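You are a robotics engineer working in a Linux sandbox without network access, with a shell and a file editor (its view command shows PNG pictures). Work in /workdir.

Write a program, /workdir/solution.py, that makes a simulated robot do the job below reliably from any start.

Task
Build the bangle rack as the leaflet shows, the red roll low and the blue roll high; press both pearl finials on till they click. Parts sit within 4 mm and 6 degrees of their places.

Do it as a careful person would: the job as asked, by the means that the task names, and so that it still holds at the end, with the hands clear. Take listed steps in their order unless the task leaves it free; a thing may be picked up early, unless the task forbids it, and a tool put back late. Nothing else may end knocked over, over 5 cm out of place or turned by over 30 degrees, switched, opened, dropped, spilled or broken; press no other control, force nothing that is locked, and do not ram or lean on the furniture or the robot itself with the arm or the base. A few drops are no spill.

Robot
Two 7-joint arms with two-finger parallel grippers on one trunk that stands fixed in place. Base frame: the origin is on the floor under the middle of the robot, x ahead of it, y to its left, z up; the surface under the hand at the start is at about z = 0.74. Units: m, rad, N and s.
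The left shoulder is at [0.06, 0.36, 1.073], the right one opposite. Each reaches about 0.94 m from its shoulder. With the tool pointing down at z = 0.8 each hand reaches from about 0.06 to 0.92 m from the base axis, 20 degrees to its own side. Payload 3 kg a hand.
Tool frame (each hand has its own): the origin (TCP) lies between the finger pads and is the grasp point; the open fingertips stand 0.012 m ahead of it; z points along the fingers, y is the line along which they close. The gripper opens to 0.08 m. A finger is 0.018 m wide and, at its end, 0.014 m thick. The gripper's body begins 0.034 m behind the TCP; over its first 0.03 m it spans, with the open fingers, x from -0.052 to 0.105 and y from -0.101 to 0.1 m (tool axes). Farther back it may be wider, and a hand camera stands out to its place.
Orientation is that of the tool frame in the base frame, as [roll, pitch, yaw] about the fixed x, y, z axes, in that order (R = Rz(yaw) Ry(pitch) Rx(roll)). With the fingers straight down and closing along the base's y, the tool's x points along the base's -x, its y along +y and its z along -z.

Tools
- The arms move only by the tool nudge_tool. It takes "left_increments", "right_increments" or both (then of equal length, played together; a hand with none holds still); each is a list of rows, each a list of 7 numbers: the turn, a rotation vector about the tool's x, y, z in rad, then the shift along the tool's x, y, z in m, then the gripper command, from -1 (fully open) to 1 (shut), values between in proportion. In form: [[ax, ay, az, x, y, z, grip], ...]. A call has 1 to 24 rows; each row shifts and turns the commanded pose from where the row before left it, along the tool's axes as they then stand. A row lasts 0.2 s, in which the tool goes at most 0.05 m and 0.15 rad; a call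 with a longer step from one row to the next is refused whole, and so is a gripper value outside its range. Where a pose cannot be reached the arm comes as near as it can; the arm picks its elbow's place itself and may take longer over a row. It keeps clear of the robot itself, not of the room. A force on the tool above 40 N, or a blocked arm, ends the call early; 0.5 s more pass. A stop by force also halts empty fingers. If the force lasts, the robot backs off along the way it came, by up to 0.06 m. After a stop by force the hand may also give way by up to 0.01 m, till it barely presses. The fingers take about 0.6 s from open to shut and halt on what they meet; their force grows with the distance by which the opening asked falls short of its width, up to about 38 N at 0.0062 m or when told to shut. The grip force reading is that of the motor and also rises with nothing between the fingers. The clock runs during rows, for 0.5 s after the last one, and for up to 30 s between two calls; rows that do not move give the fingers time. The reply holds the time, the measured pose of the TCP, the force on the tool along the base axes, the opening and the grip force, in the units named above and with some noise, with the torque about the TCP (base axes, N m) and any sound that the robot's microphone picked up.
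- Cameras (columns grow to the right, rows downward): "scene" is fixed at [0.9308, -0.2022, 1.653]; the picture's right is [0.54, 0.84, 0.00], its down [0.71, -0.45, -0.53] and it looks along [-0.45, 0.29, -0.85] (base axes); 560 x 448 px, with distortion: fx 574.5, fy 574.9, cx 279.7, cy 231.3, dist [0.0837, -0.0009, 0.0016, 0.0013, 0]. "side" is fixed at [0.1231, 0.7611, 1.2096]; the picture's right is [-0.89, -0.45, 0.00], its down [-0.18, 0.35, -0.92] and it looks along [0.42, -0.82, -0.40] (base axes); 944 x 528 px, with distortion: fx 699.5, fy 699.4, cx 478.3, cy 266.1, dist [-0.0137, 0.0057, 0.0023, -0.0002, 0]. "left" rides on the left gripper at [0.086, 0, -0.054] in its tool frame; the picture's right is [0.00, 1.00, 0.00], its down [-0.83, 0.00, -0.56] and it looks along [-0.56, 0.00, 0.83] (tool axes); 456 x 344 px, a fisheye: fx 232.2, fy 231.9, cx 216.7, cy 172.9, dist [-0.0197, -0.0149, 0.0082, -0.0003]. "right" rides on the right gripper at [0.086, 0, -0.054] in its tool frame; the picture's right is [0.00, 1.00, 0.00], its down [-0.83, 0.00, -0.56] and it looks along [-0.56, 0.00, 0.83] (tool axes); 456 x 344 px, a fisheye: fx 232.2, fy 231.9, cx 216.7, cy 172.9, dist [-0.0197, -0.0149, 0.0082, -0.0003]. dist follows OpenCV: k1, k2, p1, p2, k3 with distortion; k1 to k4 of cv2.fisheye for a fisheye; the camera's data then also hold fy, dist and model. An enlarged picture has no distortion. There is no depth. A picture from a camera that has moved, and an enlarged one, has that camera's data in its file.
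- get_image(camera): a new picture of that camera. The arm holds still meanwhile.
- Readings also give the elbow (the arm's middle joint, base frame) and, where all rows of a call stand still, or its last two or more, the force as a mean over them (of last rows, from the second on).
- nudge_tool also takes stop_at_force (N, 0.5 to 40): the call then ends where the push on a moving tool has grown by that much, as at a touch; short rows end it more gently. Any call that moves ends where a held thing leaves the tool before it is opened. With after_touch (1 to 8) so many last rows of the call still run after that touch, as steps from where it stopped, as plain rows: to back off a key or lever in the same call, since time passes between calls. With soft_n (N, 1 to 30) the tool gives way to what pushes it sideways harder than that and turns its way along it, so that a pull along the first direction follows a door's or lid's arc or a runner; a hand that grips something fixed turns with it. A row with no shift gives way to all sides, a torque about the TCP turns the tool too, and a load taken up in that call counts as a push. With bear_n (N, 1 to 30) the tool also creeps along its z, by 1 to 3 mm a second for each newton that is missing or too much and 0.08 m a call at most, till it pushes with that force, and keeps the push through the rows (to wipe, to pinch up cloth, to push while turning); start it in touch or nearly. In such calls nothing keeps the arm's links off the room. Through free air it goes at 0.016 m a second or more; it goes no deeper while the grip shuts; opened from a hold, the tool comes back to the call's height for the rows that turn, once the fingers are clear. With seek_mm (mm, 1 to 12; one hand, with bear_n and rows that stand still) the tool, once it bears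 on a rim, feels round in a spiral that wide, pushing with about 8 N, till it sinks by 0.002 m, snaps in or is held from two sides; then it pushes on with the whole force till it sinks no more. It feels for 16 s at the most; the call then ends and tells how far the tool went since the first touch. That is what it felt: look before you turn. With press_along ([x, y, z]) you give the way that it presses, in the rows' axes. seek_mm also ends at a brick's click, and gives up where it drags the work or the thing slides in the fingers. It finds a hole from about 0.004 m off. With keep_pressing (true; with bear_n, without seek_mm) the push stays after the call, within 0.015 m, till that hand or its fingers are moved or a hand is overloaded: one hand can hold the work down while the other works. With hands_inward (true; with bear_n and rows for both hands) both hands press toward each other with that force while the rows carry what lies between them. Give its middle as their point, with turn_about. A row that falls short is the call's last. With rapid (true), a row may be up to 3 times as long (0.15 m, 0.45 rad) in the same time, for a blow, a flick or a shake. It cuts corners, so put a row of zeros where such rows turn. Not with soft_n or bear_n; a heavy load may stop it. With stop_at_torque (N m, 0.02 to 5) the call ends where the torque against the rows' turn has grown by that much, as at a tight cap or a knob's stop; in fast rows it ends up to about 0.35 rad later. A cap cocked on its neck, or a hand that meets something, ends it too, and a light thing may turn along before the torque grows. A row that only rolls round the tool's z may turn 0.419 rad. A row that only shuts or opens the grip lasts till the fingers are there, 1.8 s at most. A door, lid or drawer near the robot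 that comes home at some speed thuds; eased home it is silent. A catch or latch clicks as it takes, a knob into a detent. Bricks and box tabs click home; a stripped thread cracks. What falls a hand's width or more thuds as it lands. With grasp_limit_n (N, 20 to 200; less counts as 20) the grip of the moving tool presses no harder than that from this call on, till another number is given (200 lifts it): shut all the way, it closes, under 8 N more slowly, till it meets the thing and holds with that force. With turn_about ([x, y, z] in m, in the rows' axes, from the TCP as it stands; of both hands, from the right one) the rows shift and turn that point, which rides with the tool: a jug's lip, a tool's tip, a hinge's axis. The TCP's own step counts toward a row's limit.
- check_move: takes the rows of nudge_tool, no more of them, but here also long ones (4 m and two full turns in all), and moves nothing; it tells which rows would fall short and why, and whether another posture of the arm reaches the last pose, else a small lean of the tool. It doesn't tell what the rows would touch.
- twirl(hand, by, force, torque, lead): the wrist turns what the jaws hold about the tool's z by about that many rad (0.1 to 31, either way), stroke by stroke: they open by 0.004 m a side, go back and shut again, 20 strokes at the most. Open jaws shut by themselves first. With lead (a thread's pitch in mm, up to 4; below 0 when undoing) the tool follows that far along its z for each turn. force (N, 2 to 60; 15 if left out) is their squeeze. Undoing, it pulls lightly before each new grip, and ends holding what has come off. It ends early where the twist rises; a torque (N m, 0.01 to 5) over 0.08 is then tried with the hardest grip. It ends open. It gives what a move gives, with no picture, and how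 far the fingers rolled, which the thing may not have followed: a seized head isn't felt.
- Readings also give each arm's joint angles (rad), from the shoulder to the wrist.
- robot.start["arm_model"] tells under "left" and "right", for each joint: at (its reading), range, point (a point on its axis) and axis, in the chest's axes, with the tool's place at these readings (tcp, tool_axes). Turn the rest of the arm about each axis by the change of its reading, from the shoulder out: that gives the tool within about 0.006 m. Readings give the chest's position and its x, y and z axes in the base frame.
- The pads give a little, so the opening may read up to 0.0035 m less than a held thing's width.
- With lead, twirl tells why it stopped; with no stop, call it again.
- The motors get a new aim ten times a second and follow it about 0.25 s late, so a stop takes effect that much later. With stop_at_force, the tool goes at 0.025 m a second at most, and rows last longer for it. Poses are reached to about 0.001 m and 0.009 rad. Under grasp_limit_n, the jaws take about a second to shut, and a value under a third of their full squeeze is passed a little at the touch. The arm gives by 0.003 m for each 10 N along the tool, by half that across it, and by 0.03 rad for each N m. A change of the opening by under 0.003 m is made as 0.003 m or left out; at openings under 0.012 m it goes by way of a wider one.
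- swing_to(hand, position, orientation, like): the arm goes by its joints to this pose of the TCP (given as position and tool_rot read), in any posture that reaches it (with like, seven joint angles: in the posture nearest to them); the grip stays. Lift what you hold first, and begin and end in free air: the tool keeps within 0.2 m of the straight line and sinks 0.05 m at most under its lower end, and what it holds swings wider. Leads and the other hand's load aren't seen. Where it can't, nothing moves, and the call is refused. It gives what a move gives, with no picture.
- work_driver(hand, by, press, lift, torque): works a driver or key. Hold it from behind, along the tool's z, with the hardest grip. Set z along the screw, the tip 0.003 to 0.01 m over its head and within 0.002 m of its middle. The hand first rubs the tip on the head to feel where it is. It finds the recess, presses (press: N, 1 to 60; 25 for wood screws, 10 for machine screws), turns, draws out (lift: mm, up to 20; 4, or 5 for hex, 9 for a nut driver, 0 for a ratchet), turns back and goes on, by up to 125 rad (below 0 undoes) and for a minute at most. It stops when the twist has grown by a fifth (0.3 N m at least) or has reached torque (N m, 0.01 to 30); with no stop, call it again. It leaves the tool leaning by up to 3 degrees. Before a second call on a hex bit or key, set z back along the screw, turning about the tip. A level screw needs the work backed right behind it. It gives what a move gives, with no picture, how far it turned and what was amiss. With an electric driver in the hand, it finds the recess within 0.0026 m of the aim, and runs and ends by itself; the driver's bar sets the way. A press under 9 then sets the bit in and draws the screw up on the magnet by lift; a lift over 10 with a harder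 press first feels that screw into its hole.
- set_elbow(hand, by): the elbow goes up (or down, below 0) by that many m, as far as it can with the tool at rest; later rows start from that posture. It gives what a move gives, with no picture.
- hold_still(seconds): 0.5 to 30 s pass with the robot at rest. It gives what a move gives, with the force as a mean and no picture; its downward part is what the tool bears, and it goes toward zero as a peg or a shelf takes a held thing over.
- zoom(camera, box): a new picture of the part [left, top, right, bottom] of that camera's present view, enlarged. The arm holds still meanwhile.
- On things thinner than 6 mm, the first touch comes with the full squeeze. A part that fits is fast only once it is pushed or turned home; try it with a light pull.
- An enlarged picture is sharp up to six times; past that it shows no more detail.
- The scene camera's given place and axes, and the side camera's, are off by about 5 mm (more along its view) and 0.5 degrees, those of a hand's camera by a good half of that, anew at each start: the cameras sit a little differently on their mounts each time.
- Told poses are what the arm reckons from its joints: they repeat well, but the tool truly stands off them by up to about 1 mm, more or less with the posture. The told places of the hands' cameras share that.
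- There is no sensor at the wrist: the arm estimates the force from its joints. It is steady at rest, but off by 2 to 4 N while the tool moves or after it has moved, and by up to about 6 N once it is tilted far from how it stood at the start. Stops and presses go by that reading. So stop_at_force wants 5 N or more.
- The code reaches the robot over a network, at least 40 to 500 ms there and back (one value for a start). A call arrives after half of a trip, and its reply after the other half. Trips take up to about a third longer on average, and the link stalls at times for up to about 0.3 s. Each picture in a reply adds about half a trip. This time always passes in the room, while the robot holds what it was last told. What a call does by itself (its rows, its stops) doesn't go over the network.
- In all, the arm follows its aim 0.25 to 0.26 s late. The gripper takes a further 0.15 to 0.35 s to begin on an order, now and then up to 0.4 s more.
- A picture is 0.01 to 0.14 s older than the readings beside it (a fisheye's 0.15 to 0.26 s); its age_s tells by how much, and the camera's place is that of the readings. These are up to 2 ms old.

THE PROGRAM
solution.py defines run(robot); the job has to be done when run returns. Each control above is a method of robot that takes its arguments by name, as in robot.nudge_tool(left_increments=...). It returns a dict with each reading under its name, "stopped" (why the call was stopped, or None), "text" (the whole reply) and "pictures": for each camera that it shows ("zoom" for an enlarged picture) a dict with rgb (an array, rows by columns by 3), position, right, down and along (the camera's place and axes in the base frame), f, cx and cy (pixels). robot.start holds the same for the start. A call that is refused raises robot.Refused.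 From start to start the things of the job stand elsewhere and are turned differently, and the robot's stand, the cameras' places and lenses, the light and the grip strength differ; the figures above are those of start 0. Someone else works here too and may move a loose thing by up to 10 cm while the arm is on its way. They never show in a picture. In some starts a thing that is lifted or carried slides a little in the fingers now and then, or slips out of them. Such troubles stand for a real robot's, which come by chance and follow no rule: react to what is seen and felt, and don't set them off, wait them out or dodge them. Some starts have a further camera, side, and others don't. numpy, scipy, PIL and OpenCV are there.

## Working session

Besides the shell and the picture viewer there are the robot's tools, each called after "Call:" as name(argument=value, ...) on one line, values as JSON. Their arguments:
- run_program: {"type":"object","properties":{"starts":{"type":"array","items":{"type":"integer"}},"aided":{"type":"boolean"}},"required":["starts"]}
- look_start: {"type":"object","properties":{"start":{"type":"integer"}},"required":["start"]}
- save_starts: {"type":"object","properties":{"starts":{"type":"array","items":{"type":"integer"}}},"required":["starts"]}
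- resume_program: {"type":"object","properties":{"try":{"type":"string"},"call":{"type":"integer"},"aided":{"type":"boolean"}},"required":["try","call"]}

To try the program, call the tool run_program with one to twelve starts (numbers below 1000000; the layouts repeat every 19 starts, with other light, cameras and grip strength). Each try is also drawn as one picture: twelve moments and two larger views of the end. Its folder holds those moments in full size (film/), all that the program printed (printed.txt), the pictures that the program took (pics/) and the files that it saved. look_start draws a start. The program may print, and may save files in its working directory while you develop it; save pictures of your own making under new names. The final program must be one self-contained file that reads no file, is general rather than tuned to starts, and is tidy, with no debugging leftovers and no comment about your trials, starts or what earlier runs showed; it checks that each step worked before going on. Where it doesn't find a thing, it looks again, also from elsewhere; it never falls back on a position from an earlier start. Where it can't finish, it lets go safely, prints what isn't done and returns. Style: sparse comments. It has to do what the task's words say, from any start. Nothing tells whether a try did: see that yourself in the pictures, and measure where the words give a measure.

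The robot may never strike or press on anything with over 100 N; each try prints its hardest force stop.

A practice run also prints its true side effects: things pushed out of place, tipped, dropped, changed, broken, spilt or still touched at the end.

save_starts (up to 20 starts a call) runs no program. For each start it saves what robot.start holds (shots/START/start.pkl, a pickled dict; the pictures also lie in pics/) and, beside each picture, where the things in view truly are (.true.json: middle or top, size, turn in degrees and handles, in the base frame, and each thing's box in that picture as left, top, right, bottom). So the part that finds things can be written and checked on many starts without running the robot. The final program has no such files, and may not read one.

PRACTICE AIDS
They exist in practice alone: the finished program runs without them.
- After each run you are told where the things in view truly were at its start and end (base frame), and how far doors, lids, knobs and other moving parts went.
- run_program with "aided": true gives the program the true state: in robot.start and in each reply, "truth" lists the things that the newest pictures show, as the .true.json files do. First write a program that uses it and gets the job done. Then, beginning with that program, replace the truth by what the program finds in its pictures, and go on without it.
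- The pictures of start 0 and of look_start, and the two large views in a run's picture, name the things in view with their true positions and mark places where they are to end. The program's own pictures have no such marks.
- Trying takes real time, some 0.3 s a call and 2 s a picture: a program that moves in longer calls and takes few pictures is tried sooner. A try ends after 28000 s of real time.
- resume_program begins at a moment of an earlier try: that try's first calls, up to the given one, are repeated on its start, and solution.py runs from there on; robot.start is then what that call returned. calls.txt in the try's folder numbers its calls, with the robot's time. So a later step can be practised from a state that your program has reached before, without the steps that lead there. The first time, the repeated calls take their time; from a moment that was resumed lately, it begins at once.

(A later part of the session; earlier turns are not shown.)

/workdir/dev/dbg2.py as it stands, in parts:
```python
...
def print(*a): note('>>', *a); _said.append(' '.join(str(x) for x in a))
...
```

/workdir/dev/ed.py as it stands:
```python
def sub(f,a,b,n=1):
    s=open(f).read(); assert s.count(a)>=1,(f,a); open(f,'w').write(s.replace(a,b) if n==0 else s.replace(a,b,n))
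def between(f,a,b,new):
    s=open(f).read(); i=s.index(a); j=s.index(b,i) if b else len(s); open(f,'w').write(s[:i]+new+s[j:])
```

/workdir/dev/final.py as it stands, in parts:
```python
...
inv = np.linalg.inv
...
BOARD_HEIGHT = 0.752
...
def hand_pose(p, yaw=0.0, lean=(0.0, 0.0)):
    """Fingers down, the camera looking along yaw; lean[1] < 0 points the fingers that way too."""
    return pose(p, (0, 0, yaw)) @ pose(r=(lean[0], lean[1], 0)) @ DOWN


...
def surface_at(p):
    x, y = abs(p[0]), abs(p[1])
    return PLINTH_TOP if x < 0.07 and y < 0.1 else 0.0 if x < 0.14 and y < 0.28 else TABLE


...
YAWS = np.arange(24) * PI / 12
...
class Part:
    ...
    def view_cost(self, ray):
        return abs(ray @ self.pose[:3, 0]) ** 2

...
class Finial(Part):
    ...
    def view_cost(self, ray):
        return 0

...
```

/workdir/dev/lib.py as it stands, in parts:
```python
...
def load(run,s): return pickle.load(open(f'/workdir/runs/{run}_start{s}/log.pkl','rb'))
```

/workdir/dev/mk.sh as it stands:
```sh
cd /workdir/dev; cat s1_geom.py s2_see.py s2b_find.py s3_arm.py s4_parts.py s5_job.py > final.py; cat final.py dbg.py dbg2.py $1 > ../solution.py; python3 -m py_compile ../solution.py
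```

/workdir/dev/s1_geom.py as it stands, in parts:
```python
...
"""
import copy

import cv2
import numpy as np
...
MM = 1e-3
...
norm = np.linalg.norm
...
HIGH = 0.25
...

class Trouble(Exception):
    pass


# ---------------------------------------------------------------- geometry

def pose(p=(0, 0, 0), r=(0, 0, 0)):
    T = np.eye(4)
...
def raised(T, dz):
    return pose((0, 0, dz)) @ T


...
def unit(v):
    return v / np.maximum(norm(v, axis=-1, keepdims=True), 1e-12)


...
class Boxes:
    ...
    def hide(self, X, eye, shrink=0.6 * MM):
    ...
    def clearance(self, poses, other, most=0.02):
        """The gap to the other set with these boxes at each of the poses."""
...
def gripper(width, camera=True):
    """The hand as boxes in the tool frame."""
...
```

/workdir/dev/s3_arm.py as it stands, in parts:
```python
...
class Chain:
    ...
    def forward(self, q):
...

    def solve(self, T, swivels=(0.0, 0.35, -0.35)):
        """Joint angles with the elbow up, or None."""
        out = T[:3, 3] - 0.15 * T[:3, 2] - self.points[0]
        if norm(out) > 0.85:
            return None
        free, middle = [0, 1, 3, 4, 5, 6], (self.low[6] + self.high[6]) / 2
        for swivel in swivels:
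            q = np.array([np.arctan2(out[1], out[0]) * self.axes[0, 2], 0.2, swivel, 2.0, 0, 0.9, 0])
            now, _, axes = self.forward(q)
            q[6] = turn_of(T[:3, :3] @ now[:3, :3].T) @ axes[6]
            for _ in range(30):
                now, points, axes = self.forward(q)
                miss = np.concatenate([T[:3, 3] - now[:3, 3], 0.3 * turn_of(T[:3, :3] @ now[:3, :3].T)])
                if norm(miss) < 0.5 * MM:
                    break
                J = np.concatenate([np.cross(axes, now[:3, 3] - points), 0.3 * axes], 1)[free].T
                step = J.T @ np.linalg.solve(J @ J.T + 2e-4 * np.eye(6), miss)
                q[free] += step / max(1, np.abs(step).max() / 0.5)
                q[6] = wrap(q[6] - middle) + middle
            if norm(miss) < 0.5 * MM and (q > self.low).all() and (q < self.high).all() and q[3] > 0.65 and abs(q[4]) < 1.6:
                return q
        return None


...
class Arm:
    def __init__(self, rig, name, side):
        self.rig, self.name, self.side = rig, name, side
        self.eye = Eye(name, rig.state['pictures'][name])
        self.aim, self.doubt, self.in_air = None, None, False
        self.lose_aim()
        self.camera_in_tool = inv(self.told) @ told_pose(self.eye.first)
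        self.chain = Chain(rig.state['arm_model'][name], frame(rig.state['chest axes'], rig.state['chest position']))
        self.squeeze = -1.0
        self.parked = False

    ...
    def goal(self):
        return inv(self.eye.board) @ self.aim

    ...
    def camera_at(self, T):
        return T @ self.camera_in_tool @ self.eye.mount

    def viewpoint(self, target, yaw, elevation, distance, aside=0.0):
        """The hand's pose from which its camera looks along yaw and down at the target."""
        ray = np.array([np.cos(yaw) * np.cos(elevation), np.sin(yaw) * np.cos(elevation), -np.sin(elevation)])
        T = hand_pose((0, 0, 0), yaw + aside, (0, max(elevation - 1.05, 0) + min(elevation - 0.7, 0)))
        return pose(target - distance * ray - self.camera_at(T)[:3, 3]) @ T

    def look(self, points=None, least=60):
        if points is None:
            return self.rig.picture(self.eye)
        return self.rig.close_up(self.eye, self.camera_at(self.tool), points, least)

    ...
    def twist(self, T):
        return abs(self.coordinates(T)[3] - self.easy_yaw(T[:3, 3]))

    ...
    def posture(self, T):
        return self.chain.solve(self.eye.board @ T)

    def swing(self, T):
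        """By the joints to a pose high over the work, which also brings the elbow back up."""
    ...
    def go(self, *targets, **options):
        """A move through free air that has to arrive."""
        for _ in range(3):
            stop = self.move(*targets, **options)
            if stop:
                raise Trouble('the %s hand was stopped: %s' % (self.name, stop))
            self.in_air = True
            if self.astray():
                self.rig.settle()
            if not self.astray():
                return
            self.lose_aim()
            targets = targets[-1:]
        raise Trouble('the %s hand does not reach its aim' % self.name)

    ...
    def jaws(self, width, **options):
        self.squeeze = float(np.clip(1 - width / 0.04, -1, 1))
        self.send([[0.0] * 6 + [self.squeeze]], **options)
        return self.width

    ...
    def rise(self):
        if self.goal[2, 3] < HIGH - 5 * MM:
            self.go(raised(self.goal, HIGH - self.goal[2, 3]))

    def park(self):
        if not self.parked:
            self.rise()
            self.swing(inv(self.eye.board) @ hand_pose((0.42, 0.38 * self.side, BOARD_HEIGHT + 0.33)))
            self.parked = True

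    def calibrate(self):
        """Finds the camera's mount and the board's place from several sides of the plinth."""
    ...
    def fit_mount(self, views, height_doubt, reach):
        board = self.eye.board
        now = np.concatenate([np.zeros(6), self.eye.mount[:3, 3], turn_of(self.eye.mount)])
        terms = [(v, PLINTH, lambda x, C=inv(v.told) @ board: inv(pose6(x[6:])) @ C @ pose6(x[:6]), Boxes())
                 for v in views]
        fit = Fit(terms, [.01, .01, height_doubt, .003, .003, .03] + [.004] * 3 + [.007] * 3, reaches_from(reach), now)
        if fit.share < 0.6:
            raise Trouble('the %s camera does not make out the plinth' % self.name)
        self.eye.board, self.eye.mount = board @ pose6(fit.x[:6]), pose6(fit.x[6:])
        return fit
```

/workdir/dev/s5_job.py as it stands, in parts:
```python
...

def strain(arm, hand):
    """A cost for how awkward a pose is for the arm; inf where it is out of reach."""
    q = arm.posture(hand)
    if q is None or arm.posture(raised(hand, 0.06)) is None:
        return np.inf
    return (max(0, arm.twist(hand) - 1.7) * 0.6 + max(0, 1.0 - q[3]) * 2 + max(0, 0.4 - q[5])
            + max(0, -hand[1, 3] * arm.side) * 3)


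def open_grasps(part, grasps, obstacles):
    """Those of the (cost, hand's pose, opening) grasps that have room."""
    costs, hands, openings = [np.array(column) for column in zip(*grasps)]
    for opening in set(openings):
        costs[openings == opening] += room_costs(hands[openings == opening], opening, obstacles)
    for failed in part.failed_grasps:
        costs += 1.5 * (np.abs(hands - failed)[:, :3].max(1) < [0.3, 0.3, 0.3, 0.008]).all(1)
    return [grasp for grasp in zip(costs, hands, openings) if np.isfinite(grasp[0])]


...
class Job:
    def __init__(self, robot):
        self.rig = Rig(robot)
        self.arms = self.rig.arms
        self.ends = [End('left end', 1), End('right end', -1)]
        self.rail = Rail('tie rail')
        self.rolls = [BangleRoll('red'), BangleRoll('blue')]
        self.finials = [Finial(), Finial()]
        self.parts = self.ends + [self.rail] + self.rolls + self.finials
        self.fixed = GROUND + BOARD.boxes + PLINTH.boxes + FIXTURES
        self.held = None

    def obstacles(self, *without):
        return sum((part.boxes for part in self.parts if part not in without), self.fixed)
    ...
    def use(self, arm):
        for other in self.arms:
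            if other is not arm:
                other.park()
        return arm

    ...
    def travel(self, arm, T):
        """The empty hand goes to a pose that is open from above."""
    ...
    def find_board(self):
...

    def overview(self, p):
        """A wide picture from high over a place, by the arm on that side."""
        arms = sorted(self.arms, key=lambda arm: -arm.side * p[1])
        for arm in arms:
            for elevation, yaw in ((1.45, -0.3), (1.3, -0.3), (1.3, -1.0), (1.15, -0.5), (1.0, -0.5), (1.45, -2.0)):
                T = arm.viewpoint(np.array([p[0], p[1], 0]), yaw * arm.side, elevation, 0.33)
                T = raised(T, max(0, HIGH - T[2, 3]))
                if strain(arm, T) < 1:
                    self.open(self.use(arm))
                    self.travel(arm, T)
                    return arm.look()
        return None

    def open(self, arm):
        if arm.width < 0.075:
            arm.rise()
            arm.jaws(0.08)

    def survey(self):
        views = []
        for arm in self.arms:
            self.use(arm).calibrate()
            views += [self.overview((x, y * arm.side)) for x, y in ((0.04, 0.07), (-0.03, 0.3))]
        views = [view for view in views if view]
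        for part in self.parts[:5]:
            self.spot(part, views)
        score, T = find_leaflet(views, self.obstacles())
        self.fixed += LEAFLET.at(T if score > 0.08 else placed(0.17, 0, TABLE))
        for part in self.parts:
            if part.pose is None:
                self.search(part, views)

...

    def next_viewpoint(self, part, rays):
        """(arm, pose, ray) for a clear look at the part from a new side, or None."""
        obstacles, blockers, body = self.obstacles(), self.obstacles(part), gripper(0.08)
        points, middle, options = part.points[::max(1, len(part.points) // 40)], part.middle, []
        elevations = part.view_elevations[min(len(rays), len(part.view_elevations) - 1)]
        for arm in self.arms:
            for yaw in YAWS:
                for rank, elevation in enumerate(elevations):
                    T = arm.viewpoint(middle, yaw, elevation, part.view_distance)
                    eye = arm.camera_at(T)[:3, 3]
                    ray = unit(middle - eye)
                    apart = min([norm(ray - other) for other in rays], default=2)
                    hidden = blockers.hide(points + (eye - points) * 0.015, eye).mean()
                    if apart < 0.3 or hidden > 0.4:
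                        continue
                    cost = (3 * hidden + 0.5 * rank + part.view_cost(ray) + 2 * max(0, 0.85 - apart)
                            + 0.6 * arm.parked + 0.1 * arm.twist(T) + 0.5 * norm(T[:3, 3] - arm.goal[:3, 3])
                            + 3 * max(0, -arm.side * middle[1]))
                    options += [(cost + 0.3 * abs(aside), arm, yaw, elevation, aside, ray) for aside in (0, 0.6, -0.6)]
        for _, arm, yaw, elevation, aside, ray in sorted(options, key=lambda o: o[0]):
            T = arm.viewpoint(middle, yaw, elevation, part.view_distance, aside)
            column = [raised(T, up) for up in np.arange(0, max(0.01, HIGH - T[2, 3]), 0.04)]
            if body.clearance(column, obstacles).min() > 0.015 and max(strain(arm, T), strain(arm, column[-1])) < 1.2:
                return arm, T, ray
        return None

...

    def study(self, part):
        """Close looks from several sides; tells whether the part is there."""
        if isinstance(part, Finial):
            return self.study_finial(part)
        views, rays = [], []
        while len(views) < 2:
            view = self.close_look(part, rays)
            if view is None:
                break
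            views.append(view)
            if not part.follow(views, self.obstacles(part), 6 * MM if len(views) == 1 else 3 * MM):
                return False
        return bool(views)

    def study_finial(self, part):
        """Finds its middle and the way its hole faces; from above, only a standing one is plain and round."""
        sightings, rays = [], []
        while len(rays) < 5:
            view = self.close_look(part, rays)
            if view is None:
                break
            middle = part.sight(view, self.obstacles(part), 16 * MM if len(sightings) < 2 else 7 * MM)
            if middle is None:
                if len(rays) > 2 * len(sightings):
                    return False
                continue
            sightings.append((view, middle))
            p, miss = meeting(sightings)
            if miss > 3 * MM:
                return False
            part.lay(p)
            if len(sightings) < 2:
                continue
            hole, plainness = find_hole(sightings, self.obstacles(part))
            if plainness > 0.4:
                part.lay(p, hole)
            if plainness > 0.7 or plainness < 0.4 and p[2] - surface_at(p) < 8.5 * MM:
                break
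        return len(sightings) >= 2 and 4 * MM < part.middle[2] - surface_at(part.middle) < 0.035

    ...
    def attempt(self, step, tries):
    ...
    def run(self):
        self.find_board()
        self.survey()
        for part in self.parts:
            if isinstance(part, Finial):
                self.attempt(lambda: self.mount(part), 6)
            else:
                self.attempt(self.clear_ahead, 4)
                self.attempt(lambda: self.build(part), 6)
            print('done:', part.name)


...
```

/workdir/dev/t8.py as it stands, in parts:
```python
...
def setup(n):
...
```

View /workdir/dev/v.png

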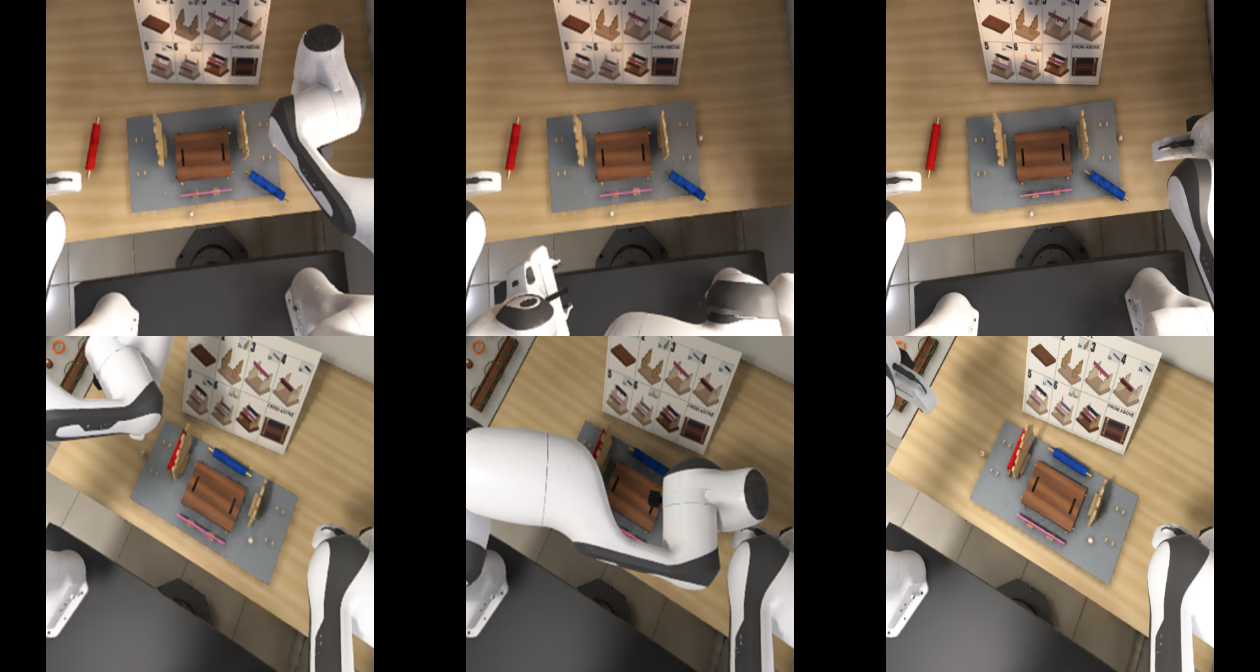

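```bash
cd /workdir/dev; python3 - <<'E'
from ed import *
between('s5_job.py','def strain','def open_grasps','''def strain(arm, hand):
    """A cost for how awkward a pose is for the arm; inf where it is out of reach or too near the other arm."""
    q = arm.posture(hand)
    if q is None or arm.posture(raised(hand, 0.06)) is None:
        return np.inf
    tool, joints, _ = arm.chain.forward(q)
    across = -min(arm.side * p[1] for p in (tool[:3, 3], joints[5], joints[6]))
    close = max(0, 0.27 - min(tool[0, 3], joints[5, 0]))
    if across + close > 0.17:
        return np.inf
    return (0.6 * max(0, arm.twist(hand) - 1.7) + 2 * max(0, 1.0 - q[3]) + max(0, 0.4 - q[5])
            + 4 * max(0, across) + 4 * close)


''')
sub('s3_arm.py',"[.01, .01, height_doubt, .003, .003, .03]","[.01, .01, height_doubt, .0007, .0007, .03]")
between('s5_job.py','    def next_viewpoint','    def study(self','''    def viewpoints(self, part, rays):
        """(arm, pose, ray) for clear looks at the part from a new side, the best first."""
        obstacles, blockers, body = self.obstacles(), self.obstacles(part), gripper(0.08)
        points, middle, options = part.points[::max(1, len(part.points) // 40)], part.middle, []
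        elevations = part.view_elevations[min(len(rays), len(part.view_elevations) - 1)]
        for arm, yaw, (rank, elevation) in product(self.arms, YAWS, enumerate(elevations)):
            T = arm.viewpoint(middle, yaw, elevation, part.view_distance)
            eye = arm.camera_at(T)[:3, 3]
            ray = unit(middle - eye)
            apart = min([norm(ray - other) for other in rays], default=2)
            hidden = blockers.hide(points + (eye - points) * 0.015, eye).mean()
            if apart > 0.3 and hidden < 0.4:
                cost = (3 * hidden + 0.5 * rank + part.view_cost(ray) + 2 * max(0, 0.85 - apart) + 0.5 * arm.parked
                        + 0.1 * arm.twist(T) + 0.5 * norm(T[:3, 3] - arm.goal[:3, 3]) + 4 * max(0, -arm.side * T[1, 3]))
                options += [(cost + 0.3 * abs(aside), arm, yaw, elevation, aside, ray) for aside in (0, 0.6, -0.6)]
        for _, arm, yaw, elevation, aside, ray in sorted(options, key=lambda o: o[0]):
            T = arm.viewpoint(middle, yaw, elevation, part.view_distance, aside)
            column = [raised(T, up) for up in np.arange(0, max(0.01, HIGH - T[2, 3]), 0.04)]
            if body.clearance(column, obstacles).min() > 0.015 and max(strain(arm, T), strain(arm, column[-1])) < 0.7:
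                yield arm, T, ray

    def close_look(self, part, rays):
        for arm, T, ray in islice(self.viewpoints(part, rays), 0, 24, 8):
            if self.go_to_look(arm, T):
                rays.append(ray)
                return arm.look(part.middle + (part.points - part.middle) * 1.1, 44)
        return None

''')
between('s5_job.py','    def overview','    def survey','''    def go_to_look(self, arm, T):
        try:
            if self.use(arm).width < 0.075:
                arm.rise()
                arm.jaws(0.08)
            self.travel(arm, T)
        except OutOfReach:
            return False
        return True

    def overview(self, p):
        """A wide picture from high over a place, by the arm on that side."""
        ways = (1.45, -0.3), (1.3, -0.3), (1.3, -1.0), (1.15, -0.5), (1.0, -0.5), (1.45, -2.0)
        for arm, (elevation, yaw) in product(sorted(self.arms, key=lambda arm: -arm.side * p[1]), ways):
            T = arm.viewpoint(np.array([p[0], p[1], 0]), yaw * arm.side, elevation, 0.33)
            T = raised(T, max(0, HIGH - T[2, 3]))
            if strain(arm, T) < 1 and self.go_to_look(arm, T):
                return arm.look()
        return None

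''')
sub('s1_geom.py','''class Trouble(Exception):
    pass
''','''class Trouble(Exception):
    pass


class OutOfReach(Trouble):
    pass
''')
sub('s1_geom.py','import copy\n','import copy\nfrom itertools import islice, product\n')
sub('s3_arm.py',"raise Trouble('the %s hand does not reach its aim'","raise OutOfReach('the %s hand does not reach its aim'")
sub('s5_job.py',"            if plainness > 0.7 or plainness < 0.4 and p[2] - surface_at(p) < 8.5 * MM:\n","            from_above = any(unit(view.place - p)[2] > 0.95 for view, _ in sightings)\n            if plainness > 0.7 or plainness < 0.4 and from_above:\n")
sub('s5_job.py','''        self.find_board()
        self.survey()
''','''        self.find_board()
        for arm in self.arms:
            self.attempt(lambda: self.calibrate(arm), 2)
        self.attempt(self.survey, 3)
''')
between('s5_job.py','    def survey','        for part in self.parts[:5]','''    def calibrate(self, arm):
        self.use(arm).calibrate()
        views = [self.overview((x, y * arm.side)) for x, y in ((0.04, 0.07), (-0.03, 0.3))]
        self.overviews += [view for view in views if view]

    def survey(self):
        views = self.overviews
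''')
sub('s5_job.py',"        self.held = None\n\n    def obstacles","        self.held, self.grip, self.overviews = None, None, []\n\n    def obstacles")
E
grep -n "self.open(" s5_job.py; python3 - <<'E'
import json,glob,numpy as np
for n in range(19):
    for f in glob.glob(f'/workdir/shots/{n}/**/*scene.true.json',recursive=True):
        d=json.load(open(f)); d=d if isinstance(d,list) else d['things']
        print(n,[(t['centre'][:2],t['yaw']) for t in d if t['name']=='rack plinth'],end=' ')
E
(timeout 570 python3 t8.py 0 1 2 3 4 5 6 7 8 > o1.txt &  timeout 570 python3 t8.py 16 17 12 18 9 10 11 13 14 15 > o2.txt; wait); echo; cat o1.txt o2.txt
```

```text
0 [([0.538, 0.04], -90.0)] 1 [([0.538, 0.04], -90.0)] 2 [([0.488, -0.01], -90.0)] 3 [([0.538, -0.06], -90.0)] 4 [([0.438, 0.04], -90.0)] 5 [([0.488, -0.01], -90.0)] 6 [([0.588, 0.04], -90.0)] 7 [([0.488, 0.04], -90.0)] 8 [([0.638, -0.06], -90.0)] 9 [([0.538, 0.04], -90.0)] 10 [([0.588, -0.06], -90.0)] 11 [([0.488, -0.01], -90.0)] 12 [([0.438, 0.04], -90.0)] 13 [([0.588, -0.06], -90.0)] 14 [([0.538, -0.06], -90.0)] 15 [([0.638, -0.06], -90.0)] 16 [([0.538, 0.04], -90.0)] 17 [([0.638, 0.04], -90.0)] 18 [([0.488, 0.04], -90.0)] 
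0 lef:L0.1 rig:R0.7 tie:L0.7 red:L1.0 blu:R0.7 fin:L2.3 fin:R0.4 21.0
1 lef:L0.1 rig:R0.7 tie:L0.7 red:L1.1 blu:R1.0 fin:L0.2 [fin>L1.2[-60 190]t11] fin:L0.7 14.9
2 lef:L0.1 rig:R0.7 tie:L0.7 red:L1.1 blu:R0.8 [fin>L7.9[-30 350]t78] [fin>L1.3[-30 350]t21] fin:L0.7 fin:R0.6 11.6
3 lef:L0.1 rig:R0.8 tie:R0.8 red:L1.2 blu:R0.9 fin:L0.4 fin:R0.4 10.1
4 lef:L0.1 rig:R0.6 tie:L0.9 red:L1.1 blu:R0.7 TROUBLE no room finial 53.1
5 [fin>R0.7[ -95 -225]t0] lef:L0.1 rig:R0.7 tie:L0.7 red:L1.0 blu:R0.6 fin:L0.5 fin:R0.6 18.7
6 lef:L0.1 rig:R0.7 tie:L0.7 red:L0.9 blu:R0.5 fin:L0.6 [fin>R8.9[ -30 -350]t120] [fin>R6.2[ -30 -350]t78] [fin>R1.3[ -30 -350]t21] fin:R0.5 14.8
7 lef:L0.1 rig:R0.7 tie:L0.8 red:L1.2 blu:R0.9 fin:R0.6 fin:R0.8 15.1
8 lef:L0.1 rig:R0.8 tie:R0.6 red:L1.5 blu:R0.5 fin:R0.3 fin:R0.2 9.8
16 lef:L0.1 rig:R0.7 tie:L0.7 red:L1.0 blu:R0.9 fin:L0.9 [fin>L3.6[ 20 235]t0] fin:L0.6 21.0
17 [fin>R0.7[  20 -235]t0] lef:L0.1 rig:R0.7 tie:L0.6 red:L1.2 blu:R0.9 [fin>L1.3[ 20 235]t0] fin:L0.2 fin:R0.2 15.7
12 [fin>L0.6[ 50 390]t0] lef:L0.1 rig:R0.6 tie:L0.9 red:L2.1 blu:R1.7 fin:L0.6 [fin>R8.0[ -30 -350]t120] [fin>R6.2[ -30 -350]t78] [fin>R1.3[ -30 -350]t21] fin:R0.7 24.2
18 lef:L0.1 rig:R0.7 tie:L0.8 red:L1.2 blu:R0.8 fin:L0.5 [fin>L11.1[ 50 390]t143] [fin>L6.5[ 50 390]t78] [fin>L1.0[ 50 390]t11] fin:L0.8 14.9
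9 lef:L0.1 rig:R0.7 tie:L0.7 red:L0.9 blu:L0.8 fin:R0.5 fin:R0.9 11.2
10 lef:L0.1 rig:R0.8 tie:R0.7 red:L1.0 blu:R0.7 fin:L0.5 fin:R0.4 11.4
11 lef:L0.1 rig:R0.7 tie:L0.7 red:L2.2 blu:R0.3 [fin>L8.1[-30 350]t120] [fin>L6.2[-30 350]t78] [fin>L1.2[-30 350]t21] fin:L0.7 fin:R0.5 16.2
13 lef:L0.1 rig:R0.8 tie:R0.7 red:L1.2 blu:R0.6 fin:R0.6 fin:R0.5 8.6
14 lef:L0.1 rig:R0.8 tie:R0.8 red:L1.2 blu:R0.6 fin:L0.4 fin:R0.6 10.3
15 lef:L0.1 rig:R0.8 tie:R0.6 red:L1.2 blu:R0.4 [fin>L6.3[ 50 390]t78] [fin>L1.0[ 50 390]t11] fin:L0.4 fin:R1.0 13.4
```

```bash
cd /workdir/dev; python3 - <<'E'
from ed import *
between('s5_job.py','def strain','def open_grasps','''def strain(arm, hand):
    """A cost for how awkward a pose is for the arm; inf where it is out of reach or too near the other arm."""
    q = arm.posture(hand)
    if q is None or arm.posture(raised(hand, 0.06)) is None:
        return np.inf
    other = next(other for other in arm.rig.arms if other is not arm)
    apart = norm(arm.chain.spine(q)[:, None] - other.spine_at_rest, axis=2).min()
    if apart < 0.25:
        return np.inf
    return (0.6 * max(0, arm.twist(hand) - 1.7) + 2 * max(0, 1.0 - q[3]) + max(0, 0.4 - q[5])
            + 6 * max(0, 0.37 - apart) + 2 * max(0, -hand[1, 3] * arm.side))


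''')
sub('s3_arm.py','''    def solve(self''','''    def spine(self, q):
        """Points along the arm, from its foot to the fingers."""
        tool, joints, _ = self.forward(q)
        corners = [joints[1] - (0, 0, 0.3), *joints[[1, 3, 5, 6]], tool[:3, 3]]
        return np.concatenate([np.linspace(a, b, 6) for a, b in zip(corners, corners[1:])])

    def solve(self''')
sub('s3_arm.py','''        self.squeeze = -1.0
''','''        self.rest = hand_pose((0.42, 0.38 * side, BOARD_HEIGHT + 0.33))
        self.spine_at_rest = self.chain.spine(self.chain.solve(self.rest))
        self.squeeze = -1.0
''')
sub('s3_arm.py',"self.swing(inv(self.eye.board) @ hand_pose((0.42, 0.38 * self.side, BOARD_HEIGHT + 0.33)))","self.swing(inv(self.eye.board) @ self.rest)")
E
cat > t16.py <<'E'
from t8 import *
job=setup(11); a,b=job.arms
print(np.round(a.chain.forward(a.chain.solve(a.rest))[1],2))
def apart(arm,T):
    q=arm.posture(T)
    if q is None: return -1
    o=b if arm is a else a
    return norm(arm.chain.spine(q)[:, None] - o.spine_at_rest, axis=2).min()
m=np.array([-57,-174,8])*MM
print([round(apart(a,a.viewpoint(m,y,1.5,.22)),2) for y in YAWS])
job=setup(2); a,b=job.arms
m=np.array([-165,62,-4])*MM
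print([round(apart(b,b.viewpoint(m,y,1.5,.22)),2) for y in YAWS])
job=setup(4); print([f.middle for f in job.finials])
E
python3 t16.py; (python3 t8.py 4 > o1.txt & python3 t8.py 12 0 > o2.txt; wait); cat o1.txt o2.txt
```

```text
[[ 0.06  0.36  1.07]
 [ 0.06  0.36  1.07]
 [-0.12  0.35  1.33]
 [-0.05  0.35  1.38]
 [ 0.33  0.38  1.29]
 [ 0.33  0.38  1.29]
 [ 0.42  0.38  1.18]]
[np.float64(0.24), np.float64(0.25), np.float64(0.27), np.float64(0.28), np.float64(0.29), np.float64(0.29), np.float64(0.29), -1, np.float64(0.29), np.float64(0.28), np.float64(0.26), np.float64(0.25), np.float64(0.23), np.float64(0.21), np.float64(0.19), np.float64(0.18), np.float64(0.16), np.float64(0.14), np.float64(0.13), np.float64(0.13), np.float64(0.15), np.float64(0.17), np.float64(0.19), np.float64(0.22)]
[np.float64(0.35), np.float64(0.33), np.float64(0.31), np.float64(0.29), np.float64(0.28), np.float64(0.28), np.float64(0.28), np.float64(0.3), np.float64(0.31), np.float64(0.32), np.float64(0.33), np.float64(0.34), np.float64(0.36), np.float64(0.38), np.float64(0.4), np.float64(0.41), np.float64(0.42), np.float64(0.43), np.float64(0.43), np.float64(0.42), np.float64(0.42), np.float64(0.4), np.float64(0.39), np.float64(0.37)]
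[array([-0.114 ,  0.219 ,  0.0075]), array([-0.094 , -0.123 ,  0.0075])]
4 lef:L0.1 rig:R0.6 tie:R0.8 red:L1.1 blu:R0.6 fin:R1.5 fin:L1.4 48.2
12 [fin>L0.6[ 50 390]t0] lef:L0.1 rig:R0.6 tie:R0.8 red:L2.1 blu:R1.7 fin:L0.6 [fin>L7.7[-30 350]t78] [fin>L1.2[-30 350]t21] fin:L1.1 22.0
0 lef:L0.1 rig:R0.7 tie:R0.6 red:L1.0 blu:R0.6 fin:R2.3 fin:L0.5 16.6
```

```bash
cd /workdir/dev; wc -l s*.py dbg*.py; cat mk.sh; nproc; free -g
```

```text
  310 s1_geom.py
  211 s2_see.py
  166 s2b_find.py
  335 s3_arm.py
  213 s4_parts.py
  609 s5_job.py
   10 sheet.py
   12 sheet2.py
   35 dbg.py
   73 dbg2.py
 1974 total
cd /workdir/dev; cat s1_geom.py s2_see.py s2b_find.py s3_arm.py s4_parts.py s5_job.py > final.py; cat final.py dbg.py dbg2.py $1 > ../solution.py; python3 -m py_compile ../solution.py
2
               total        used        free      shared  buff/cache   available
Mem:               3           0           3           0           0           3
Swap:              0           0           0
```

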